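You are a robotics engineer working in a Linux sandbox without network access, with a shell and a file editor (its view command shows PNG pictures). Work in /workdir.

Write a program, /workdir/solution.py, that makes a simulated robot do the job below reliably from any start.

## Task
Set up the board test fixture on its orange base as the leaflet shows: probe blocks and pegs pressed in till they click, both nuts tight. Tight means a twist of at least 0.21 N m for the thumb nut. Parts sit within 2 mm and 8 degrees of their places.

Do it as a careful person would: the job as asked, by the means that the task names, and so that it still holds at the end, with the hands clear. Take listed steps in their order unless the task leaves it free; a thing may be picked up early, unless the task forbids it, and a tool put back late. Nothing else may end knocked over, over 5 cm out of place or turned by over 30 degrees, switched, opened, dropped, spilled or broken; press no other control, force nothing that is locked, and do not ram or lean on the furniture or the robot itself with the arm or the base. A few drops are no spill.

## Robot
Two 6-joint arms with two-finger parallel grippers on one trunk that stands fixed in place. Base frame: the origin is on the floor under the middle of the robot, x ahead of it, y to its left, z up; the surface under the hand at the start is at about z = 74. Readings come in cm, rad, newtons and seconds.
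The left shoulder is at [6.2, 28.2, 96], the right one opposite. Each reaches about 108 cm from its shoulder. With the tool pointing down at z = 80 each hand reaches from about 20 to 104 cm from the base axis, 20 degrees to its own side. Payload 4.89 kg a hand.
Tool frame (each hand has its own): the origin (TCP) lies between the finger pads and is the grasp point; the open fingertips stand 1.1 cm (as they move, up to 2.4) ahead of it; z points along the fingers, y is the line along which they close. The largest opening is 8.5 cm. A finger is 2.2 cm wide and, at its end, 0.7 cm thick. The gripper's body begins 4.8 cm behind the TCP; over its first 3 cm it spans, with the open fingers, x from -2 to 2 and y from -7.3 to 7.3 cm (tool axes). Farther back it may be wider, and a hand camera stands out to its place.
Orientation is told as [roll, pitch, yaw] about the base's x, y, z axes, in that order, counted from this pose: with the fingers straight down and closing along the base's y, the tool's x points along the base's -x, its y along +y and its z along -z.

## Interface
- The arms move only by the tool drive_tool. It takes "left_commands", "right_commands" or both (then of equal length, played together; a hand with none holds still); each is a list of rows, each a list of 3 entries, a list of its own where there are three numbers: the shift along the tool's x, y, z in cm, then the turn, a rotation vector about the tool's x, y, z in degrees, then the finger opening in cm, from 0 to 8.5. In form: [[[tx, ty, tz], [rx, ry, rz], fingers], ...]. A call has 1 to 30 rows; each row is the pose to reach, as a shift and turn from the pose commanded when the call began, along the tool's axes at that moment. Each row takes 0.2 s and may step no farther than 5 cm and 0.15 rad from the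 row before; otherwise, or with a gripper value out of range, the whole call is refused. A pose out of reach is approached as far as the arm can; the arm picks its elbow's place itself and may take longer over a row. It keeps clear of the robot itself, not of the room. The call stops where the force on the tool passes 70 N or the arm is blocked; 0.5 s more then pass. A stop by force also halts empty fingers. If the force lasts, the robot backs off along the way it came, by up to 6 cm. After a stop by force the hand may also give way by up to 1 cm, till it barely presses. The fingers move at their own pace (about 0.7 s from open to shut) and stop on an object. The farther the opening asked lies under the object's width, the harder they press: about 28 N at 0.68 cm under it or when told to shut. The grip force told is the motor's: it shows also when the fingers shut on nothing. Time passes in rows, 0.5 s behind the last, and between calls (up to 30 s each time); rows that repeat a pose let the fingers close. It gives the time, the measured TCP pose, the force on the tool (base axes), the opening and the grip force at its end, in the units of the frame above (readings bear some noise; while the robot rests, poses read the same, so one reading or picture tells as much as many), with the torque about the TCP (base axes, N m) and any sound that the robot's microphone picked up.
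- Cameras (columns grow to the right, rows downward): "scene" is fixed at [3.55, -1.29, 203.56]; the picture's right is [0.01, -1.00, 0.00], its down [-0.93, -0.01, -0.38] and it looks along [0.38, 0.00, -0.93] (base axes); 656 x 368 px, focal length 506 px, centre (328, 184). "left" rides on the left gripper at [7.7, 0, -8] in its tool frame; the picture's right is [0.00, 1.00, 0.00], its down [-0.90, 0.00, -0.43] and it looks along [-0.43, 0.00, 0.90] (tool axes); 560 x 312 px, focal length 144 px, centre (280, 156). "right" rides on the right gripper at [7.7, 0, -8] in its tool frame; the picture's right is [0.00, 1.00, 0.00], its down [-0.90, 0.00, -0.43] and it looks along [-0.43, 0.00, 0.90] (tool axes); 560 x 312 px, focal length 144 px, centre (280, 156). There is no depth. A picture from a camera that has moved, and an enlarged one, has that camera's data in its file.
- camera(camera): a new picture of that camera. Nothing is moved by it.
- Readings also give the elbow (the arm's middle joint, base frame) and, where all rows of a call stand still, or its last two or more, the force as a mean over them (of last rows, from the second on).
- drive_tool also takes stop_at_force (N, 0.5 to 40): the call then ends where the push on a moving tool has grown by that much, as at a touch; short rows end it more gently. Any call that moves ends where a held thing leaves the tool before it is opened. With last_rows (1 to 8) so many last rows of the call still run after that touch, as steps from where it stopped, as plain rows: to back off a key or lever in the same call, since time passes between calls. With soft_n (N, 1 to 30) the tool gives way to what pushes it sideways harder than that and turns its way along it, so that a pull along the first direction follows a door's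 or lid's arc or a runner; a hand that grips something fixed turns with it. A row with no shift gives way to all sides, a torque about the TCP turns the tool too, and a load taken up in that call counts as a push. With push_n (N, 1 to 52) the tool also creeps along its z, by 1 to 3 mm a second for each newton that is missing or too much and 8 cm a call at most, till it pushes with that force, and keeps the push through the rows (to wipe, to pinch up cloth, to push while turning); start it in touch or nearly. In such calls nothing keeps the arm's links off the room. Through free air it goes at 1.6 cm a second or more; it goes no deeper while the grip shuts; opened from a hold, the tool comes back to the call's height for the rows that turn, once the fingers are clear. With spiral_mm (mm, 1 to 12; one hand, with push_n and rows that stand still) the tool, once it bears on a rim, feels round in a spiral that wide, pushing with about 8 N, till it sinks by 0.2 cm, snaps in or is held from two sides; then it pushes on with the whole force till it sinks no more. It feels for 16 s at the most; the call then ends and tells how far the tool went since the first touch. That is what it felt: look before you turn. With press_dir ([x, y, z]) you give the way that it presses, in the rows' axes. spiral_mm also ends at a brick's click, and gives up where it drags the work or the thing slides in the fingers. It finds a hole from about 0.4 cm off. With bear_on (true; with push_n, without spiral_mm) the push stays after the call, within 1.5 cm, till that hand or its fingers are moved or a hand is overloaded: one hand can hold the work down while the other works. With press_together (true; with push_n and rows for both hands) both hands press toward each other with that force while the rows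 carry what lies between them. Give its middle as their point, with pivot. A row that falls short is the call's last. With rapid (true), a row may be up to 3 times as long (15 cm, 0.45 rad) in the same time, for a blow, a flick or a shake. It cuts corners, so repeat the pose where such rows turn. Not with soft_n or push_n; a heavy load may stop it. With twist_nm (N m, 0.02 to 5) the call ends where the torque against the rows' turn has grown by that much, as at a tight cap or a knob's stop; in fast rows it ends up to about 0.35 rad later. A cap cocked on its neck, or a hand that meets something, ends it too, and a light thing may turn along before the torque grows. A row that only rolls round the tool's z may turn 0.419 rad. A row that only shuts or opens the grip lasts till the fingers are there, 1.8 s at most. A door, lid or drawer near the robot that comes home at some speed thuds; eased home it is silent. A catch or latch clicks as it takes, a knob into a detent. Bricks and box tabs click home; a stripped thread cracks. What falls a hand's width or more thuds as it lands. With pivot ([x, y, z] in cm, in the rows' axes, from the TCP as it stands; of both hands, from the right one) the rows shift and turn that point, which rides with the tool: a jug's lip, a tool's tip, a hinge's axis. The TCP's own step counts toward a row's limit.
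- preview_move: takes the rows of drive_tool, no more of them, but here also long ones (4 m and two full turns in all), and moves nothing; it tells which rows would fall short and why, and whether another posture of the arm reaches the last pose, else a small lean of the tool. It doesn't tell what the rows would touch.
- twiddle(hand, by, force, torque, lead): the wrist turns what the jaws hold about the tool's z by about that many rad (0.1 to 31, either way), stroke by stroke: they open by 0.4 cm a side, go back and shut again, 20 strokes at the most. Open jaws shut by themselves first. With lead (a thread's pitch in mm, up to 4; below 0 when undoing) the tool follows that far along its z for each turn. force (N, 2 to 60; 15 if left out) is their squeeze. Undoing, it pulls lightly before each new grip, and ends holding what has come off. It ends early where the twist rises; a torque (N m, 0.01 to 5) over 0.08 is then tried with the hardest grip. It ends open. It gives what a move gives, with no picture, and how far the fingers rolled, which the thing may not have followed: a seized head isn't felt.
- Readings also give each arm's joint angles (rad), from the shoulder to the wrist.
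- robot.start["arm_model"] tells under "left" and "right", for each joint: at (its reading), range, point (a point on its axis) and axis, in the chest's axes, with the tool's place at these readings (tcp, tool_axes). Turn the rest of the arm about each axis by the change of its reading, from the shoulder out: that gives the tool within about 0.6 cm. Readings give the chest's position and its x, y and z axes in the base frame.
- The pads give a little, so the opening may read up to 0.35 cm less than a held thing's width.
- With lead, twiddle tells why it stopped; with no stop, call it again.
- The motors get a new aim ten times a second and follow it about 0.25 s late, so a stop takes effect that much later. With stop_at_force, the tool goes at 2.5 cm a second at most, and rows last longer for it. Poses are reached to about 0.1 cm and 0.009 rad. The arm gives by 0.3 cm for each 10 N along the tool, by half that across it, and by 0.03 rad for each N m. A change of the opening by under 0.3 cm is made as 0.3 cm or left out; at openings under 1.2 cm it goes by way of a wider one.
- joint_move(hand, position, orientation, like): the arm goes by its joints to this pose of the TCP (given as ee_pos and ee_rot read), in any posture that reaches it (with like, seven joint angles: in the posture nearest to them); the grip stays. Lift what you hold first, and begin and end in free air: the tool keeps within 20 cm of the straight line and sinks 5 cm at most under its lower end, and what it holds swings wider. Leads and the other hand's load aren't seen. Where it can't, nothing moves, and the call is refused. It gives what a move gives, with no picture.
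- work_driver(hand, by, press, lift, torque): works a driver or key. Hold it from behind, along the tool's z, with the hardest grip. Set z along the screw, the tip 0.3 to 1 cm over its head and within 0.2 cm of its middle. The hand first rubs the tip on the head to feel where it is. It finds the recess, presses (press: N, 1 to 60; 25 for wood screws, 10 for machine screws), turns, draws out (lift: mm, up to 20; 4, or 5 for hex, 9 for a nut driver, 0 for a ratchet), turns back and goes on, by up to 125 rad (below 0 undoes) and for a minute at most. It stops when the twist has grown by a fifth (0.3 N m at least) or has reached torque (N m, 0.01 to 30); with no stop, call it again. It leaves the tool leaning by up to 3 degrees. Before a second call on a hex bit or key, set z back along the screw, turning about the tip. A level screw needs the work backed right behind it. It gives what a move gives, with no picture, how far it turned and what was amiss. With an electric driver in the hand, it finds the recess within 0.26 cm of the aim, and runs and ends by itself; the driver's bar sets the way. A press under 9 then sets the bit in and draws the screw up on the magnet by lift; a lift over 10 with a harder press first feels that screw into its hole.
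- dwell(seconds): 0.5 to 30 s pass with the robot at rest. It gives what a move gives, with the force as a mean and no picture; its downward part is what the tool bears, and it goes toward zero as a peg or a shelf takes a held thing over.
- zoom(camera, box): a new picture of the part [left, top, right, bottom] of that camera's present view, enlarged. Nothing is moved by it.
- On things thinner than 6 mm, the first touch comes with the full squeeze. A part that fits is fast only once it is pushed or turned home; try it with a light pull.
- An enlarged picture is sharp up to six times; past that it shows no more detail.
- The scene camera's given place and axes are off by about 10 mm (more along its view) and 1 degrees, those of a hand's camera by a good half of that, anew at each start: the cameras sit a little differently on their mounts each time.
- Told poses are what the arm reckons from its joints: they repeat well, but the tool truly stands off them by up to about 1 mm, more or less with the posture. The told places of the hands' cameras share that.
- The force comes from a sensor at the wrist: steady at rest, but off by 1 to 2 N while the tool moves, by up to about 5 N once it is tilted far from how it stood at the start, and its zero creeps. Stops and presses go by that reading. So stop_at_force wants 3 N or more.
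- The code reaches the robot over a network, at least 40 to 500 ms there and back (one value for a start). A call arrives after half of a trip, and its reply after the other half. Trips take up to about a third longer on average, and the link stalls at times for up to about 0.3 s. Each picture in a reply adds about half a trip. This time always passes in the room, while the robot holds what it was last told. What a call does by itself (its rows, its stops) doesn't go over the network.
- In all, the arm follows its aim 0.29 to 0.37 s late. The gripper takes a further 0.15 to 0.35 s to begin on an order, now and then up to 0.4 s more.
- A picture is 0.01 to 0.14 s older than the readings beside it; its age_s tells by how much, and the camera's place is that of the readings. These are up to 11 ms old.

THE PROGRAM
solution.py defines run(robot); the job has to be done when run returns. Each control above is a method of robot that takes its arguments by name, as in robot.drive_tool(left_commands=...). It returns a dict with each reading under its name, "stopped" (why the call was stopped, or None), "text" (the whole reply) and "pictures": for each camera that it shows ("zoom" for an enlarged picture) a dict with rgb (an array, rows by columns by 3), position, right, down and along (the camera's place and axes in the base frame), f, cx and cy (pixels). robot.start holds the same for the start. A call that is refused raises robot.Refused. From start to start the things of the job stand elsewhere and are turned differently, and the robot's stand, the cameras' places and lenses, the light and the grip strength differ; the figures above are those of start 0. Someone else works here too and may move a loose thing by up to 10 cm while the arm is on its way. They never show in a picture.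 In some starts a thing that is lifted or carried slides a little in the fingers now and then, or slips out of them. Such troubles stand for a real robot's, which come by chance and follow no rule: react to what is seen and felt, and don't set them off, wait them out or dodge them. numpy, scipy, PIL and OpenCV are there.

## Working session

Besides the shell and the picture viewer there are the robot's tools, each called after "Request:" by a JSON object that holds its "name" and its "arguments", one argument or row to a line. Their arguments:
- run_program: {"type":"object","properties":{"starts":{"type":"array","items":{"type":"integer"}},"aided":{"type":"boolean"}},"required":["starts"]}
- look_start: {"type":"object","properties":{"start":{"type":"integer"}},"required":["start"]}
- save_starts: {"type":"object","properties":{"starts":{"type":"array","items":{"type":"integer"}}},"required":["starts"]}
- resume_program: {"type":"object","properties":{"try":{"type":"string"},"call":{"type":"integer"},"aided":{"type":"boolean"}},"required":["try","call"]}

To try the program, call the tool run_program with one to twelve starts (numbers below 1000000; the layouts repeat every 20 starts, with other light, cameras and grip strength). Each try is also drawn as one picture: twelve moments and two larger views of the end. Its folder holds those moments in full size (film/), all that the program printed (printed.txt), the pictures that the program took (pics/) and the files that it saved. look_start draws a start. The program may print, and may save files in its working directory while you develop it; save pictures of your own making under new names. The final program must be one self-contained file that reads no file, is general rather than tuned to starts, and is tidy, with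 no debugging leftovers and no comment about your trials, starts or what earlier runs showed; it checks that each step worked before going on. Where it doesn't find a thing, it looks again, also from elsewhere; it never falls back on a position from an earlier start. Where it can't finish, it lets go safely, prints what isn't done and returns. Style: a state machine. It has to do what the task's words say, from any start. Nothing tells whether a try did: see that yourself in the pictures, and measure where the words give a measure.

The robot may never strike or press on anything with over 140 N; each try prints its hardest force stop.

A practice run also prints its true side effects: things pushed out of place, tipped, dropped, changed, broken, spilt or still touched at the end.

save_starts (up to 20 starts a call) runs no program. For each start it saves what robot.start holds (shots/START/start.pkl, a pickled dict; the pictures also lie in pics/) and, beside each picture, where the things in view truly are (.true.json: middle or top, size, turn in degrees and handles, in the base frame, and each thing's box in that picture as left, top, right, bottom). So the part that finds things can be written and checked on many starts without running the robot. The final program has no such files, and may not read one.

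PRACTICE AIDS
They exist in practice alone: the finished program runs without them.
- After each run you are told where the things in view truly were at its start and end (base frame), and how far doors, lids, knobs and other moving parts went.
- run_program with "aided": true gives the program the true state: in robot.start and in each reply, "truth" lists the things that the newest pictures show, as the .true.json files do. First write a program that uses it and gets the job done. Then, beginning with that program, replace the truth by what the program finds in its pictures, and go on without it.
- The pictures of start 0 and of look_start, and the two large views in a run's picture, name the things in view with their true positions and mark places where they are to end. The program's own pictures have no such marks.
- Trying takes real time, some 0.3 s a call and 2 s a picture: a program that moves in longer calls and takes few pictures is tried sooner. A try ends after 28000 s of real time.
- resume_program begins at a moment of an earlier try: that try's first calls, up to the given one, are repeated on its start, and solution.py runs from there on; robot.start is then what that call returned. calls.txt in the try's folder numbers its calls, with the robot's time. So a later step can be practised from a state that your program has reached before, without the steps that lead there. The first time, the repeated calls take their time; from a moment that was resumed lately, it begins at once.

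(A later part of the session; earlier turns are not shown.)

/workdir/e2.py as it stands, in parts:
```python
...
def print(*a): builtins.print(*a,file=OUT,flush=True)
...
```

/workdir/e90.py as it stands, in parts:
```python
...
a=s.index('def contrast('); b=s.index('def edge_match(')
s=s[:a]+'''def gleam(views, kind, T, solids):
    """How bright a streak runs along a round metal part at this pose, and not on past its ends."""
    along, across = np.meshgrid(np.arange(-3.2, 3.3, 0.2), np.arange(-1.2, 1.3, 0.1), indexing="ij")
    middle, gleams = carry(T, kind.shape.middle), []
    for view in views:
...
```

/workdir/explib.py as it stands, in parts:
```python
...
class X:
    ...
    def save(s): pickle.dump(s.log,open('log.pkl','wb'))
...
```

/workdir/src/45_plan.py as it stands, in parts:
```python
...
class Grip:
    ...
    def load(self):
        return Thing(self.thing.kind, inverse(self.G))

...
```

View /workdir/v/a.png

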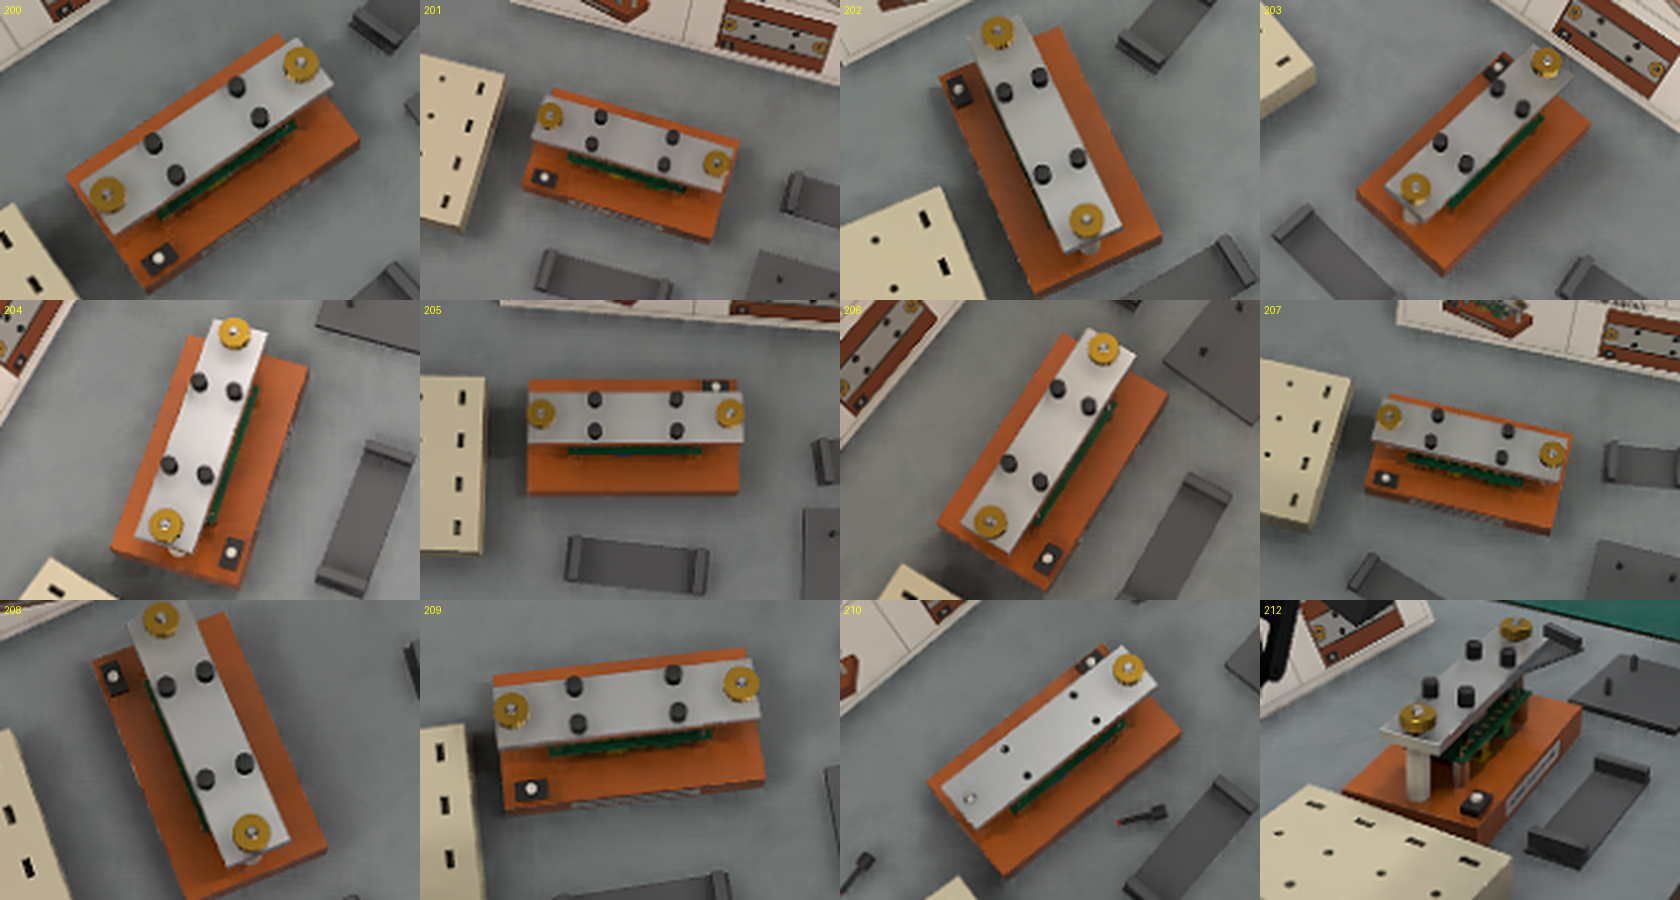

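```bash
cd /workdir && awk '$2>340 && $2<800' runs/036_start206/calls.txt | awk '{printf "%s:%s:%s ", $1,$2,substr($4,1,3)}'; echo; ls runs/036_start206/pics | grep png | tr '\n' ' ' | cut -c1-3500; cat src/40_arm.py
```

```text
183:341.9:dri 184:342.2:zoo 185:344.6:dri 186:345.7:dri 187:346.7:dri 188:347.8:dri 189:351.7:dri 190:352.8:dri 191:354.2:dri 192:355.7:dri 193:356.0:zoo 194:359.2:dri 195:359.5:zoo 196:361.9:dri 197:362.2:zoo 198:363.7:dri 199:365.9:dri 200:367.0:dri 201:368.5:dri 202:370.4:dri 203:373.4:dri 204:373.7:zoo 205:376.0:dri 206:377.0:dri 207:380.9:dri 208:382.0:dri 209:383.4:dri 210:384.9:dri 211:385.2:zoo 212:390.9:dri 213:395.0:dri 214:395.3:zoo 215:398.4:dri 216:398.7:zoo 217:400.1:dri 218:402.4:dri 219:403.5:dri 220:405.2:dri 221:407.1:dri 222:411.8:dri 223:412.1:zoo 224:414.4:dri 225:415.4:dri 226:418.1:dri 227:435.6:dri 228:437.5:dri 229:454.8:dri 230:456.4:dri 231:473.7:dri 232:475.5:dri 233:492.7:dri 234:494.5:dwe 235:495.8:dri 236:497.6:dri 237:498.9:dri 238:500.9:dri 239:501.1:zoo 240:503.4:dri 241:504.5:dri 242:507.6:dri 243:525.1:dri 244:526.8:dri 245:544.1:dri 246:545.8:dri 247:563.2:dri 248:565.0:dri 249:582.3:dri 250:584.0:dwe 251:585.1:dri 252:587.0:dri 253:588.3:dri 254:591.8:dri 255:594.3:dri 256:595.4:dri 257:596.8:dri 258:598.3:dri 259:603.0:dri 260:607.3:dri 261:607.6:zoo 262:608.0:zoo 263:610.6:dri 264:610.9:zoo 265:611.3:zoo 266:613.1:dri 267:613.4:zoo 268:613.8:zoo 269:616.2:dri 270:616.5:zoo 271:617.0:zoo 272:619.8:dri 273:620.1:zoo 274:620.5:zoo 275:623.0:dri 276:623.3:zoo 277:623.7:zoo 278:625.5:dri 279:625.8:zoo 280:626.2:zoo 281:628.6:dri 282:628.9:zoo 283:629.3:zoo 284:662.5:dri 285:667.5:dri 286:667.8:zoo 287:670.0:dri 288:670.3:zoo 289:671.7:dri 290:674.0:dri 291:675.0:dri 292:676.7:dri 293:678.6:dri 294:681.8:dri 295:682.1:zoo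 296:684.4:dri 297:685.4:dri 298:688.9:dri 299:690.0:dri 300:691.5:dri 301:693.0:dri 302:693.3:zoo 303:697.8:dri 304:698.1:zoo 305:700.7:dri 306:701.0:zoo 307:702.3:dri 308:704.6:dri 309:705.7:dri 310:707.4:dri 311:709.2:dri 312:712.2:dri 313:712.5:zoo 314:714.6:dri 315:715.7:dri 316:719.5:dri 317:728.4:dri 318:729.5:dri 319:730.6:dri 320:732.0:dri 321:733.5:dri 322:733.8:zoo 323:738.5:dri 324:738.8:zoo 325:741.4:dri 326:741.6:zoo 327:743.1:dri 328:744.1:dri 329:746.4:dri 330:747.5:dri 331:749.0:dri 332:750.9:dri 333:754.1:dri 334:754.3:zoo 335:756.3:dri 336:757.4:dri 337:758.4:dri 338:759.5:dri 339:766.4:dri 340:767.9:dri 341:769.0:dri 342:770.4:dri 343:771.9:dri 344:772.2:zoo 345:774.9:dri 346:775.2:zoo 347:777.4:dri 348:777.7:zoo 349:779.0:dri 350:781.3:dri 351:782.4:dri 352:784.8:dri 353:786.7:dri 354:788.6:dri 355:788.9:zoo 356:791.0:dri 357:792.1:dri 358:793.1:dri 359:794.2:dri 360:798.1:dri 
000_left.png 000_right.png 000_scene.png 002_left.png 003_zoom.png 004_right.png 007_zoom.png 009_zoom.png 012_zoom.png 014_zoom.png 017_zoom.png 019_zoom.png 022_zoom.png 024_zoom.png 027_zoom.png 029_zoom.png 032_zoom.png 034_zoom.png 038_zoom.png 039_zoom.png 042_zoom.png 043_zoom.png 045_zoom.png 046_zoom.png 049_zoom.png 050_zoom.png 052_zoom.png 053_zoom.png 056_zoom.png 057_zoom.png 061_zoom.png 064_zoom.png 072_zoom.png 083_zoom.png 086_zoom.png 088_zoom.png 096_zoom.png 106_zoom.png 108_zoom.png 111_zoom.png 119_zoom.png 130_zoom.png 132_zoom.png 134_zoom.png 142_zoom.png 152_zoom.png 154_zoom.png 156_zoom.png 165_zoom.png 175_zoom.png 178_zoom.png 180_zoom.png 189_zoom.png 198_zoom.png 201_zoom.png 203_zoom.png 215_zoom.png 224_zoom.png 226_zoom.png 229_zoom.png 236_zoom.png 244_zoom.png 247_zoom.png 249_zoom.png 257_zoom.png 276_zoom.png 301_zoom.png 302_zoom.png 304_zoom.png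 305_zoom.png 307_zoom.png 308_zoom.png 310_zoom.png 311_zoom.png 313_zoom.png 314_zoom.png 316_zoom.png 317_zoom.png 319_zoom.png 321_zoom.png 323_zoom.png 324_zoom.png 328_zoom.png 330_zoom.png 337_zoom.png 344_zoom.png 347_zoom.png 349_zoom.png 356_zoom.png 365_zoom.png 368_zoom.png 370_zoom.png 378_zoom.png 388_zoom.png 390_zoom.png 393_zoom.png 400_zoom.png 411_zoom.png 413_zoom.png 415_zoom.png 424_zoom.png 445_zoom.png 447_zoom.png 450_zoom.png 457_zoom.png 480_zoom.png 483_zoom.png 485_zoom.png 493_zoom.png 508_zoom.png 510_zoom.png 512_zoom.png 519_zoom.png 536_zoom.png 538_zoom.png 540_zoom.png 551_zoom.png 567_zoom.png 569_zoom.png 571_zoom.png 590_zoom.png 592_zoom.png 599_zoom.png 615_zoom.png 

# ---------------------------------------------------------------- the arms

TRUNK = box(-9.5, 0, 20, 60, 0, 106)


class Trouble(Exception):
    """A step did not go as meant."""


def read_pose(reply, side):
    return pose(reply[side + "_ee_pos"], Rotation.from_euler("xyz", reply[side + "_ee_rot"]).as_matrix() @ FINGERS_DOWN)


class Arm:
    """One arm with its hand and camera."""

    def __init__(self, robot, side):
        start = robot.start
        self.robot, self.side, self.lens = robot, side, Lens()
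        self.load = None  # the held part, at its pose in the tool frame
        self.clicks = 0
        self.inward = 1 if side == "right" else -1
        self.parking = pose((38, -50 * self.inward, 104), hand_turn(0))
        self.keep_out = [TRUNK, box(13, 51 * self.inward, 33, 30, 84, 160)]  # the second holds the other arm, parked
        model = start["arm_model"][side]
        points = np.array(model["point"], float)
        self.root = points[0] + start["chest position"]
        self.ranges = np.array(model["range"], float)[[0, 1, 3, 4, 5, 6]]
        axis, tool_z = np.array(model["axis"][1]), np.array(model["tool_axes"][2])
        in_plane = points - np.outer(points @ axis, axis)
        self.upper, self.fore = norm(in_plane[3] - in_plane[1]), norm(in_plane[4] - in_plane[3])
        self.aside = abs((points[5] - points[0]) @ axis)
        self.ahead = abs((points[6] - points[5]) @ model["axis"][5])
        self.length = (np.array(model["tcp"]) - points[5]) @ tool_z
        self.note(start)
        self.aim, self.opening = self.T, min(self.width, 8.5)
        first = View(start["pictures"][side], self.lens)
        self.mount, self.wide = inverse(self.T) @ first.told, first

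    def note(self, reply):
        side = self.side
        self.reply, self.T = reply, read_pose(reply, side)
        self.width = reply[side + "_width"]
        self.force = np.array(reply.get(side + "_mean force", reply[side + "_wrist_force"]), float)
        self.clicks += "snap" in reply.get("text", "")

    # kinematics

    def posture(self, T):
        """The pan angle, the least room to a joint limit, the forearm as balls, and the roll; None out of reach."""
        z, s = T[:3, 2], self.inward
        wrist = T[:3, 3] - self.length * z
        d = wrist - self.root
        away = math.hypot(d[0], d[1])
        if away < self.aside + 8:
            return None
        pan = math.atan2(d[1], d[0]) - s * math.asin(self.aside / away)
        e, n = heading(pan), heading(pan + PI / 2)
        ze, zn = z @ e, z @ n
        if abs(zn) > 0.93:
            return None
        link = unit(-z[2] * e + ze * UP)
        knee = wrist - self.ahead * link
        a, h = (knee - self.root) @ e, knee[2] - self.root[2]
        cosine = (a * a + h * h - self.upper ** 2 - self.fore ** 2) / (2 * self.upper * self.fore)
        if abs(cosine) > 0.97:
            return None
        elbow = math.acos(cosine)
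        lift = math.atan2(a, h) - math.atan2(self.fore * math.sin(elbow), self.upper + self.fore * cosine)
        bend = lift + elbow + math.atan2(link[2], link @ e)
        roll = math.atan2(link @ T[:3, 1], -link @ T[:3, 0])
        joints = np.array([pan, lift, elbow, bend, math.acos(zn), roll])
        room = min((joints - self.ranges[:, 0]).min(), (self.ranges[:, 1] - joints).min())
        outer = knee - s * self.aside * n
        joint = self.root + self.upper * (math.sin(lift) * e + math.cos(lift) * UP)
        balls = [np.r_[c, 5.2] for c in (wrist, wrist - 2 * z, (wrist + knee) / 2, knee, knee - 2 * link)]
        balls += [np.r_[c, 7.0] for c in ((knee + outer) / 2, outer, outer - 2 * s * n)]
        balls += [np.r_[outer + k * (joint - outer), 6.0] for k in (0.2, 0.4, 0.6)]
        return pan, room, np.array(balls), roll

    def within_reach(self, T):
        """The pose, drawn back toward the shoulder as far as needed."""
        back = unit((self.root - T[:3, 3]) * (1, 1, 0))
        poses = (shifted(T, k * back) for k in range(25))
        return next((one for one in poses if self.posture(one) is not None), T)

    def unwound(self, T):
        """The pose's yaw, counted on as the last joint counts it, and its lean."""
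        yaw, lean = yaw_and_lean(T[:3, :3])
        posture = self.posture(T)
        near = 0.0 if posture is None else posture[0] - posture[3]
        return near + wrap(yaw - near), lean

    def between(self, A, B, speed=1.0):
        """Poses from A to B, one for each row, that never wind the last joint past its end."""
        (yaw0, lean0), (yaw1, lean1) = self.unwound(A), self.unwound(B)
        leaning = norm(lean1 - lean0)
        roll_only = gap(A, B) < 0.01 and leaning < 0.002
        count = max(1, math.ceil(max(gap(A, B) / 4.6, (abs(yaw1 - yaw0) + leaning) / (0.4 if roll_only else 0.14))
                                 / speed))
        return [pose(A[:3, 3] + s * (B[:3, 3] - A[:3, 3]),
                     hand_turn(yaw0 + s * (yaw1 - yaw0), lean0 + s * (lean1 - lean0)))
                for s in np.arange(1, count + 1) / count]

    def path(self, goals, speed=1.0):
        """The rows' poses through the goals, with a pause at each corner."""
        poses = [self.aim]
        for goal in goals:
            poses += self.between(poses[-1], goal, speed) + [goal]
        return poses[1:-1]

    # motion

    def rows(self, poses, opening):
        steps = [inverse(self.aim) @ T for T in poses]
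        return [[step[:3, 3].tolist(), np.degrees(turn_vector(step[:3, :3])).tolist(), float(np.clip(opening, 0, 8.5))]
                for step in steps]

    def drive(self, poses, opening=None, **options):
        """Runs through the poses; gives why the arm was stopped, or None."""
        opening = self.opening if opening is None else opening
        while poses:
            some = list(itertools.takewhile(lambda T: turn_between(self.aim, T) < 2.7, poses[:30]))
            poses = poses[len(some):]
            reply = self.robot.drive_tool(**{self.side + "_commands": self.rows(some, opening)}, **options)
            self.note(reply)
            self.opening, self.aim = opening, some[-1]
            if reply["stopped"] or options.keys() & {"push_n", "soft_n"}:
                self.aim = self.T
            if reply["stopped"]:
                return reply["stopped"]
        return None

    def go(self, *goals, opening=None, speed=1.0):
        """Moves through free air."""
        stopped = self.drive(self.path(goals, speed), opening)
        if stopped:
            raise Trouble(f"the {self.side} arm was stopped: {stopped}")
        self.reckon()
        if gap(self.T, goals[-1]) > 1.5:
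            raise Trouble(f"the {self.side} arm fell short of its aim")

    def reckon(self):
        """Draws the reckoned command toward the measured pose, which only scatters about the true command."""
        off = inverse(self.aim) @ self.T
        shift, spin = off[:3, 3], turn_vector(off[:3, :3])
        self.aim = self.aim @ pose(shift * (1 if norm(shift) > 0.15 else 0.35),
                                   turn(spin * (1 if norm(spin) > 0.01 else 0.35)))

    def settle(self, T, speed=1.0):
        """Moves to a pose and takes out what it missed it by."""
        for _ in range(3):
            self.go(T, speed=speed)
            if norm((self.T - T)[:2, 3]) < 0.06 and gap(self.T, T) < 0.1:
                break

    def grip(self, opening):
        return self.drive([self.aim], opening)

    def lower(self, z, levels, force):
        """Goes straight down to z or till the force is met, slowly near these levels."""
        heights = [self.aim[2, 3]]
        while heights[-1] > z:
            near = min(abs(heights[-1] - 0.2 - level) for level in levels) < 0.9
            heights.append(max(z, heights[-1] - (0.13 if near else 0.45)))
        return self.drive([shifted(self.aim, (h - heights[0]) * UP) for h in heights[1:]], stop_at_force=force)

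    def feel_round(self, push):
        """Presses down and feels round in a spiral for a hole."""
        self.drive([self.aim] * 2, push_n=push, spiral_mm=4, press_dir=(self.aim[:3, :3].T @ -UP).tolist())

    def twiddle(self, **options):
        self.note(self.robot.twiddle(hand=self.side, **options))
        self.aim, self.opening = self.T, min(self.width, 8.5)

    # seeing

    def camera_at(self, T):
        return T @ self.mount @ self.lens.offset

    def viewpoint(self, point, R, distance, above=0.2):
        """The tool pose with these axes from which the camera sees the point just above its middle."""
        C = R @ self.mount[:3, :3]
        return pose(point - distance * (C @ unit((0, -above, 1))) - R @ self.mount[:3, 3], R)

    def look(self, points=None):
        """A picture, enlarged as far as these points allow."""
        size = self.wide.size
        zoom = 1.0
        if points is not None:
            uv = self.wide.project(np.atleast_2d(points), self.camera_at(self.T))
            low, high = np.clip(uv.min(0), 0, size), np.clip(uv.max(0), 0, size)
            zoom = min(6.0, (size / np.maximum(high - low, 1)).min())
        if zoom < 1.1:
            picture = self.robot.camera(camera=self.side)["pictures"][self.side]
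        else:
            span = np.ceil(size / zoom)
            corner = np.clip(np.round((low + high - span) / 2), 0, size - span)
            window = [int(v) for v in np.r_[corner, corner + span]]
            picture = self.robot.zoom(camera=self.side, box=window)["pictures"]["zoom"]
        view = View(picture, self.lens)
        view.tool = view.told @ inverse(self.mount)
        view.screens = moved(hand_solids(self.width) + (self.load.solids if self.load else []), view.tool)
        return view


def around(point, radius):
    """Six points that span a ball."""
    return np.asarray(point, float) + radius * np.vstack([np.eye(3), -np.eye(3)])


def go_together(goals):
    """Moves both arms through free air at once; goals maps each arm to its pose."""
    robot = next(iter(goals)).robot
    for _ in range(4):
        paths = {arm: arm.path([goal]) for arm, goal in goals.items()}
        count = max(len(path) for path in paths.values())
        some = {arm: (path + [path[-1]] * count)[:min(count, 20)] for arm, path in paths.items()}
        reply = robot.drive_tool(**{arm.side + "_commands": arm.rows(poses, arm.opening)
                                    for arm, poses in some.items()})
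        for arm, poses in some.items():
            arm.note(reply)
            arm.aim = arm.T if reply["stopped"] else poses[-1]
            arm.reckon()
        if reply["stopped"]:
            raise Trouble(f"the arms were stopped: {reply['stopped']}")
        if count <= 20:
            break
```

```bash
cd /workdir && cat > t123.py <<'E'
import sys
from PIL import Image, ImageDraw
d=sys.argv[1]; names=sys.argv[3:]; cols=int(sys.argv[2])
import glob
W,H=560,312
M=Image.new('RGB',(W*cols,H*((len(names)+cols-1)//cols)))
for i,n in enumerate(names):
    f=glob.glob(f'runs/{d}/pics/{int(n):03d}_*.png')[0]
    t=Image.open(f).convert('RGB').resize((W,H)); ImageDraw.Draw(t).text((4,4),n,fill=(255,255,0))
    M.paste(t,(W*(i%cols),H*(i//cols)))
M.save('v/a.png')
E
python t123.py 036_start206 3 224 236 244 247 249 257 276 304 323 324 328 330 337 344
```

```text
(no output)
```

View /workdir/v/a.png

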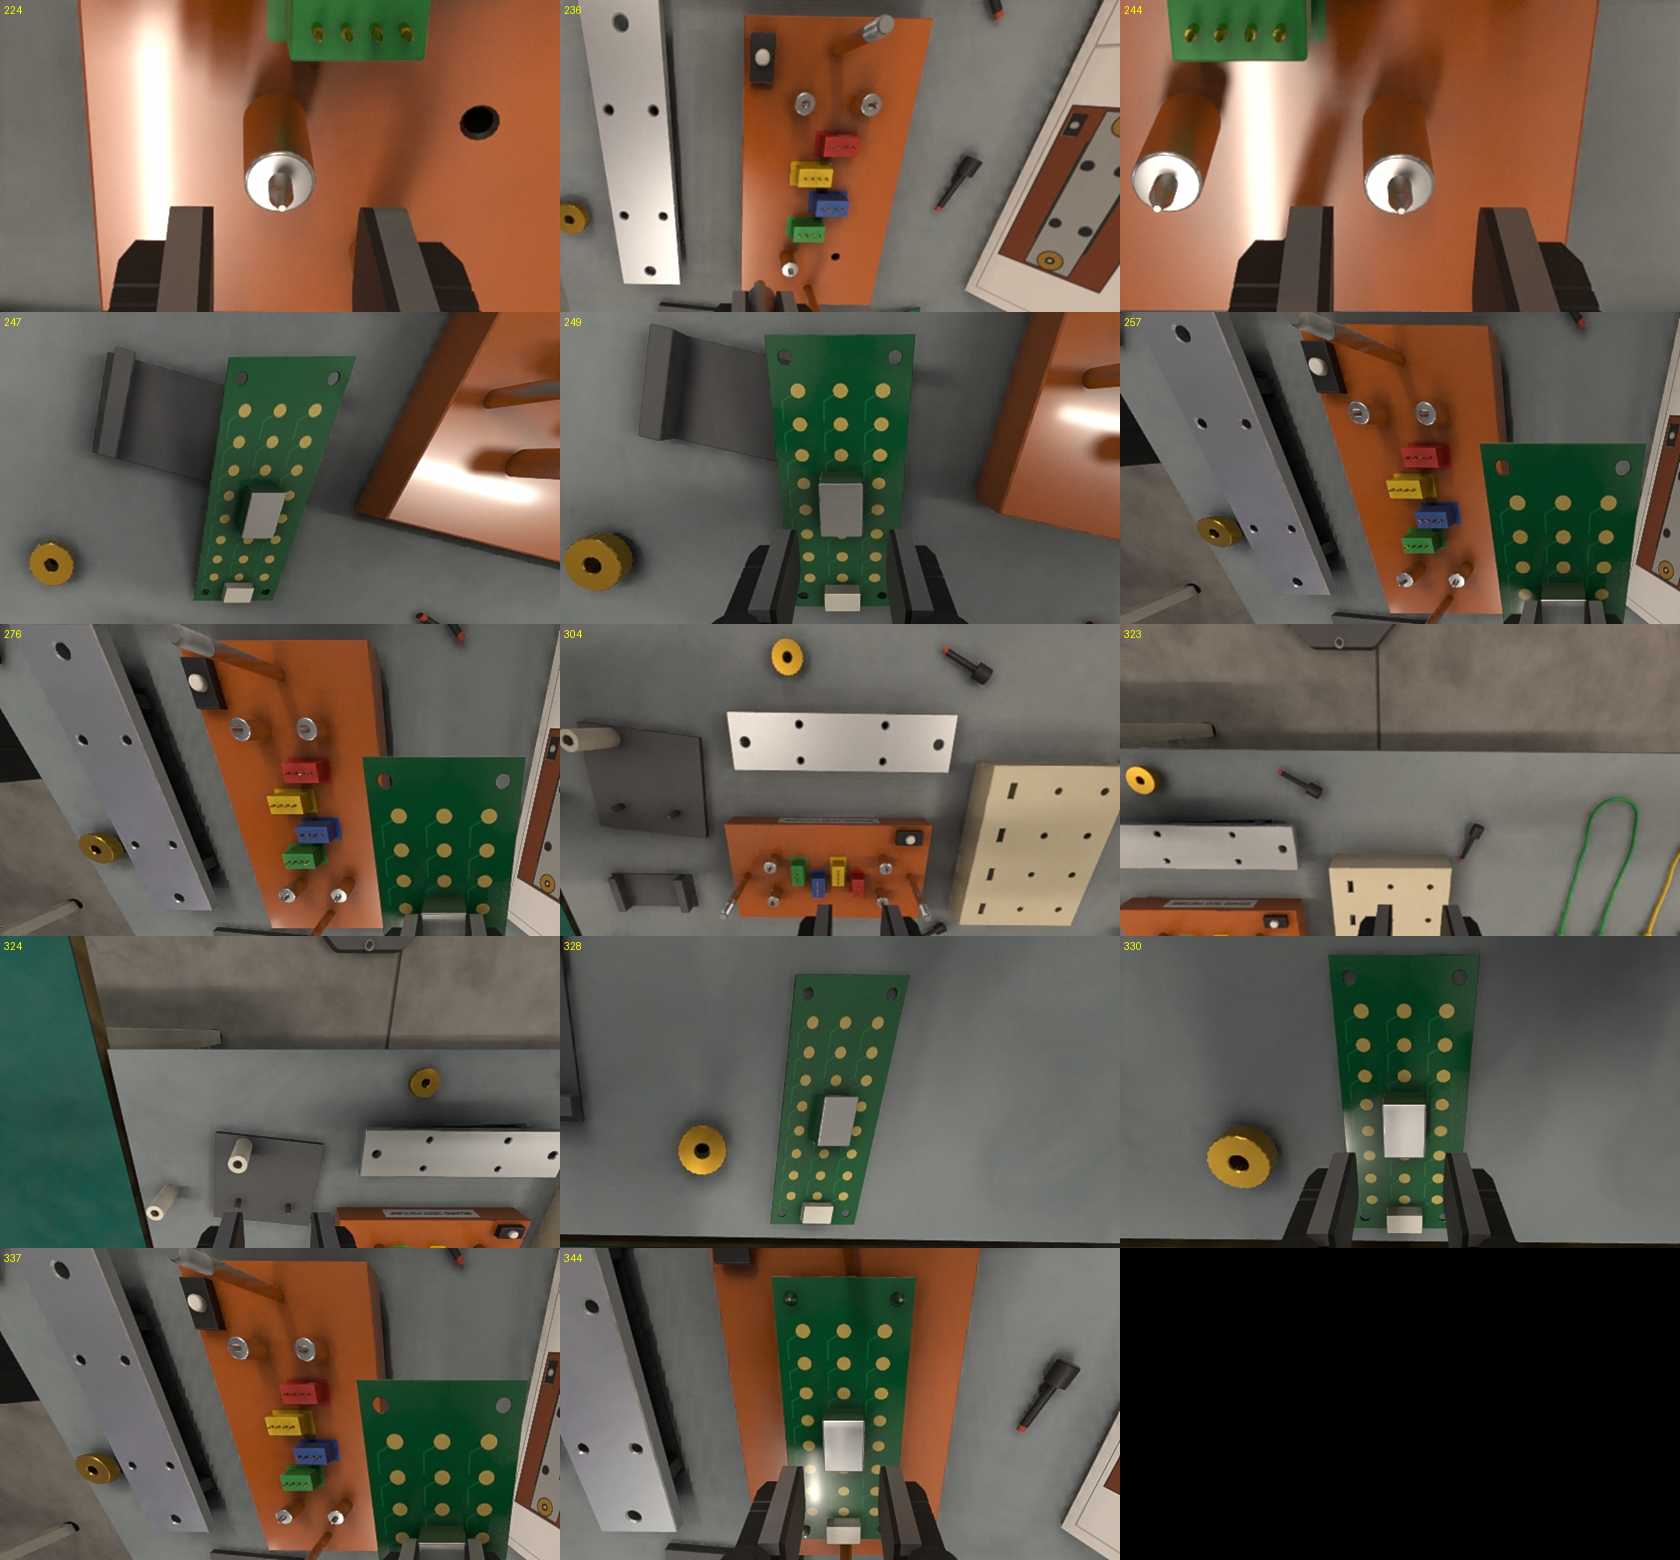

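```bash
cd /workdir && awk '$2>590 && $2<700' runs/036_start210/calls.txt | awk '{printf "%s:%s:%s ", $1,$2,substr($4,1,3)}'; echo; python - <<'E'
import json,glob
for f in sorted(glob.glob('/workdir/runs/036_start210/pics/*.json')):
    n=int(f.split('/')[-1][:3])
    if 325<n<385:
        d=json.load(open(f)); print(n, {k:d[k] for k in d if k in('position','along','age_s','clock')})
E
cat src/45_plan.py
```

```text
307:602.9:twi 308:607.5:dri 309:651.4:twi 310:656.0:dri 311:657.0:dri 312:658.0:dri 313:674.5:twi 314:676.7:dri 315:691.8:twi 316:693.2:dri 317:694.6:dri 318:694.8:zoo 319:697.2:dri 320:697.4:zoo 321:699.5:dri 322:699.7:zoo 
328 {'position': [53.29, -2.24, 96.23], 'along': [0.0659, 0.4285, -0.9012], 'age_s': 0.042}
330 {'position': [58.09, -10.94, 94.94], 'along': [0.0763, 0.4229, -0.903], 'age_s': 0.03}
332 {'position': [64.46, -14.71, 88.25], 'along': [0.072, 0.4282, -0.9008], 'age_s': 0.036}
340 {'position': [58.6, -1.23, 100.44], 'along': [0.066, 0.4286, -0.9011], 'age_s': 0.015}
361 {'position': [51.9, -11.35, 97.9], 'along': [0.0644, 0.4249, -0.9029], 'age_s': 0.04}
363 {'position': [39.88, -20.96, 94.88], 'along': [0.0426, 0.4321, -0.9008], 'age_s': 0.018}
365 {'position': [32.46, -22.73, 88.31], 'along': [0.0471, 0.4273, -0.9029], 'age_s': 0.034}
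379 {'position': [28.34, 7.44, 106.02], 'along': [0.4295, 0.001, -0.9031], 'age_s': 0.051}
380 {'position': [28.49, -32.57, 106.11], 'along': [0.4311, 0.0023, -0.9022], 'age_s': 0.014}
382 {'position': [39.47, 7.38, 106.15], 'along': [0.4294, 0.0004, -0.9032], 'age_s': 0.026}
383 {'position': [39.5, -32.6, 106.06], 'along': [0.4314, 0.0028, -0.9022], 'age_s': 0.046}


# ---------------------------------------------------------------- planning

ENOUGH, AMPLE = 0.22, 0.6  # clearances: one that will do, and one beyond which more is no better
HOVER = 3.6  # how far behind the grip the hand stops to look
LIFT = 1.6  # how far a part is drawn up slowly
ABOVE = 0.8  # how far over its seat a part is lined up


class Seat:
    """Where a part goes. The part meets it at entry above its place, and may be let go slack above it."""

    def __init__(self, T, floor, entry=0.0, slack=0.0, final=False):
        self.T, self.floor, self.entry, self.slack, self.final = T, floor, entry, slack, final


class Grip:
    """A way to take a thing that rests at T: G is the tool's pose in the thing's frame.

    A thing that the fingers turn as they shut spans more than its width between them at first.
    """

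    def __init__(self, thing, T, G, width, tilt, span=None):
        self.thing, self.T, self.G, self.width, self.tilt = thing, T, G, width, tilt
        self.tool, self.span = T @ G, span or width
        self.arm, self.opening, self.room, self.cost = None, None, 0.0, 0.0

    def load(self):
        return Thing(self.thing.kind, inverse(self.G))

    def follow(self, change):
        """Goes along with a change of the thing's pose."""
        self.T, self.tool = change @ self.T, change @ self.tool


def lies(kind, T):
    return kind.is_small and tilt_of(T) > rad(25 if kind.shape is BLOCK else 35)


def righting_grips(nut):
    """Slanting grips on a nut that lies upside down, by which it can be stood on its rim."""
    for spin, (roll, side), tilt in itertools.product(angles(360, 15), ((0, 1), (PI, -1)), (rad(120), rad(135))):
        R = turn_z(roll) @ FINGERS_DOWN @ turn((0, side * tilt, 0))
        edge = -np.sign(R[0, 0]) * R[:, 0]
        corner = np.array([max(0.0, -2.2 * edge[0] - 1.25), 0, -0.13])
        yield Grip(nut, nut.T @ flat(0, 0, 0, spin), pose(corner + 1.1 * edge - fingertip(2.8) * R[:, 2], R), 2.8, tilt)


def corner_grips(thing, T):
    """Slanting grips with a corner of the pads, by which a thing that lies can be stood up."""
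    kind = thing.kind
    for (roll, width, depth), side, tilt in itertools.product(kind.holds, (1, -1), angles(150, 15)[2:]):
        down = -side * heading(roll)
        R = turn_z(roll) @ FINGERS_DOWN @ turn((0, side * tilt, 0))
        if -T[2, :3] @ down > (0.98 if kind.is_round else 0.7) * math.sin(tilt_of(T)) and -T[2, :3] @ R[:, 2] > 0.45:
            edge = R[:, 0] * (1 if R[:, 0] @ down >= 0 else -1)
            slant, depth = max(abs(tilt - PI / 2), 0.01), depth - 0.12
            along = math.copysign(1, edge[2]) * min(1.1, depth / math.tan(2 * slant))
            for shift in (0, -0.7, 0.7) if slant < 0.1 else (0,):
                corner = depth * down + (kind.waist + along + shift) * UP
                yield Grip(thing, T, pose(corner - 1.1 * edge - fingertip(width) * R[:, 2], R), width, tilt)


def pinch_grips(thing, T):
    """Grips from straight above on a thing that lies, for tight places."""
    spin = PI / 2 * round(math.atan2(T[2, 1], T[2, 0]) / (PI / 2))
    down = turn_onto(heading(spin), T[2, :3]) @ turn_z(spin) @ turn((0, -PI / 2, 0))
    for z, across, width, depth, reach in thing.kind.pinches:
        for roll, shift in itertools.product((0, PI), np.linspace(-reach, reach, 1 + 2 * round(reach / 0.4))):
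            R = down @ turn_z(across + roll)
            G = pose(z * UP + shift * R[:, 0] + (depth - fingertip(width)) * R[:, 2], R)
            yield Grip(thing, T, G, width, PI + abs(shift))


def grips(thing):
    """The grips that suit how a thing rests."""
    kind = thing.kind
    if kind is NUT_KIND and tilt_of(thing.T) > rad(145):
        yield from righting_grips(thing)
        return
    for T in [thing.T @ twin for twin in kind.twins if twin is not HALF_TURN]:
        if tilt_of(T) < rad(50):
            for roll, width, _ in kind.holds:
                yield Grip(thing, T, pose((0, 0, kind.grip_z), turn_z(roll) @ FINGERS_DOWN), width, 0.0)
        if lies(kind, T):
            T = T @ pose(R=turn_z(math.atan2(T[2, 1], T[2, 0]))) if kind.is_round else T
            yield from pinch_grips(thing, T)
            yield from corner_grips(thing, T)


def rough_grips(thing):
    """Grips from above at any yaw, which only serve to get a small thing out of a tight place."""
    body, balls = thing.solids[0], thing.balls()
    width = round(2 * float(body.half.min()), 1)
    for yaw, lean, shift in itertools.product(angles(360, 10), (0, 0.3, -0.3), (0, 0.4, -0.4, 0.8, -0.8)):
        R = hand_turn(yaw) @ turn((0, lean, 0))
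        middle = body.T[:3, 3] + shift * R[:, 0]
        x, y, z = ((balls[:, :3] - middle) @ R).T
        between = (np.abs(x) < 1.3 + balls[:, 3]) & (z < 0.5 + balls[:, 3])
        low, high = (y - balls[:, 3])[between].min(), (y + balls[:, 3])[between].max()
        tool = pose(middle + (low + high) / 2 * R[:, 1] + (0.3 - fingertip(width)) * R[:, 2], R)
        grip = Grip(thing, thing.T, inverse(thing.T) @ tool, width, 0.0, round(high - low + 0.3, 1))
        grip.cost = 0.5 * (grip.span - width) + abs(shift) + abs(lean)
        yield grip


class Planner:
    """Finds grips, placings and routes that keep the hand and arm clear of what is on the bench."""

    def __init__(self, obstacles, least_room):
        self.obstacles, self.least_room, self.known = obstacles, least_room, {}

    def remembered(self, key, T, work):
        key = (key, np.round(T + 1e-4, 2).tobytes())
            self.known[key] = work()

    def room(self, T, *openings):
        """The hand's clearance at a pose; the table counts only where it is touched."""
        def work():
            balls = np.vstack([hand_balls(opening) for opening in openings])
            if lowest(T, balls) < TABLE_Z + 0.05:
                return -1.0
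            return clearance(carry_balls(T, balls), self.obstacles, AMPLE)
        return self.remembered(openings, T, work)

    def ease(self, arm, T):
        """The room to the nearest joint limit, or less near an obstacle; below 0 where the arm can't be there."""
        def work():
            posture = arm.posture(T)
            if posture is None or clearance(posture[2], arm.keep_out, 0.5) < 0:
                return -1.0
            room = clearance(posture[2], self.obstacles + [TABLE], 4.0) - 0.5
            return -1.0 if room < 0 else min(posture[1] - 0.05, 0.1 * room)
        return self.remembered(arm.side, T, work)

    def strain(self, arm, T, rise):
        """The cost of working at a pose and of rising from it; infinite where the arm can't."""
        ease = min(self.ease(arm, T), self.ease(arm, shifted(T, rise * UP)))
        return math.inf if ease < 0 else 2 * max(0.0, 0.35 - ease)

    def clear(self, poses, balls, margin):
        return all(lowest(T, balls) > TABLE_Z + margin
                   and clearance(carry_balls(T, balls), self.obstacles, margin) >= margin for T in poses)

    def route(self, arm, start, goal, balls):
        """Corners of the lowest clear way up, across and down; None if there is none.

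        A stretched arm draws back as it rises. Failing all else, the way may begin where the arm is cramped.
        """
        way_out = None
        for z in max(start[2, 3], goal[2, 3]) + np.r_[0:9:1.0, 9:30:3.0]:
            ends = [arm.within_reach(shifted(T, (z - T[2, 3]) * UP)) for T in (start, goal)]
            poses = [ends[0]] + arm.between(*ends, speed=0.4)
            slants = [T for foot, end in zip((start, goal), ends) if norm((end - foot)[:2, 3]) > 0.1
                      for T in arm.between(foot, end, 0.2)]
            if self.clear(poses, balls, 1.0) and self.clear(slants, balls, 0.3):
                way = [T for T, end in zip(ends, (start, goal)) if gap(T, end) > 0.05] + [goal]
                cramped = [self.ease(arm, T) < -0.03 for T in poses[::-2]]
                if not any(cramped):
                    return way
                if way_out is None and cramped == sorted(cramped) and not cramped[0] and self.ease(arm, start) < 0:
                    way_out = way
        return way_out

    def picks(self, options, arms):
        """Those of the grips that an arm can take, the best first."""
        found = []
        for grip in options:
            hover = grip.tool @ raised(-HOVER)
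            for play in (2.2, 1.2, 0.8)[grip.width < 4:]:
                opening = grip.span + play
                room = min(self.room(grip.tool, opening, *{grip.span, grip.width}), self.room(hover, opening))
                if room > AMPLE / 2:
                    break
            if room < self.least_room:
                continue
            for arm in arms:
                taken = copy.copy(grip)
                taken.arm, taken.opening, taken.room = arm, opening, room
                taken.cost += (4 * (AMPLE - room) + 0.6 * (play < 1) + 0.3 * (grip.tool[2, 0] < -0.1)
                               + min(self.strain(arm, grip.tool, 9), 3 + self.strain(arm, grip.tool, 3))
                               + self.strain(arm, hover, 0) + 0.005 * gap(arm.T, grip.tool)
                               + 0.1 * abs(arm.unwound(grip.tool)[0] - arm.unwound(arm.T)[0]))
                if taken.cost < math.inf:
                    found.append(taken)
        return sorted(found, key=lambda one: one.cost)

    def placings(self, arm, start, load, width, seats):
        """For a part held at load: cost, seat, the tool's pose with the part home, and how far short it stays."""
        kind, G = load.kind, inverse(load.T)
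        ways = [pose(R=turn_z(a)) for a in angles(360, 15)] if kind.is_round else kind.twins
        fingers, found = hand_balls(width), []
        for seat in seats:
            for way in ways if tilt_of(seat.T) < 0.1 else [np.eye(4)]:
                tool = seat.T @ way @ G
                short = max(0.0, seat.floor + 0.12 - lowest(tool, fingers))
                low = shifted(tool, short * UP)
                if short <= seat.slack + 1e-6 and tool[2, 2] < -0.45:
                    cost = max(self.strain(arm, low, seat.entry + 3), self.strain(arm, low @ raised(-HOVER), 3))
                    room = self.room(low, width, width + 0.8) if cost < math.inf else -1.0
                    if room > self.least_room:
                        cost += 4 * (AMPLE - room) + 0.1 * abs(arm.unwound(tool)[0] - arm.unwound(start)[0])
                        found.append((cost + 0.3 * (tool[2, 0] < -0.1), seat, tool, short))
        return sorted(found, key=lambda one: one[0])

    def transfers(self, picks, seats):
        """Each grip with its best placing, the cheapest first."""
        found = []
        for grip in picks:
            awkward = 1.5 * abs(grip.tilt - PI / 4) if grip.tilt else 0.0
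            if len(found) < 6 or grip.cost + awkward < found[5][0]:
                for placing in self.placings(grip.arm, grip.tool, grip.load(), grip.width, seats)[:1]:
                    found = sorted(found + [(grip.cost + awkward + placing[0], grip, placing)], key=lambda one: one[0])
        return found

    def first_with_route(self, transfers):
        for cost, grip, (_, seat, tool, _) in transfers:
            balls = np.vstack([hand_balls(grip.width), grip.load().balls()])
            if self.route(grip.arm, shifted(grip.tool, LIFT * UP), shifted(tool, (seat.entry + ABOVE) * UP), balls):
                return cost, grip, seat
        return None
```

```bash
cd /workdir && python t123.py 036_start210 3 363 365 379 380 382 383; awk '$1>=319 && $1<=340' runs/036_start210/calls.txt | awk '{printf "%s:%s:%s ", $1,$2,substr($4,1,3)}'
```

```text
319:697.2:dri 320:697.4:zoo 321:699.5:dri 322:699.7:zoo 323:701.0:dri 324:703.2:dri 325:704.2:dri 326:705.2:dri 327:706.3:dri 328:707.7:dri 329:709.5:dri 330:711.3:dri 331:713.0:dwe 332:714.6:dri 333:716.0:dri 334:719.7:dri 335:722.5:dri 336:722.8:zoo 337:723.0:zoo 338:725.4:dri 339:725.5:zoo 340:725.8:zoo 
```

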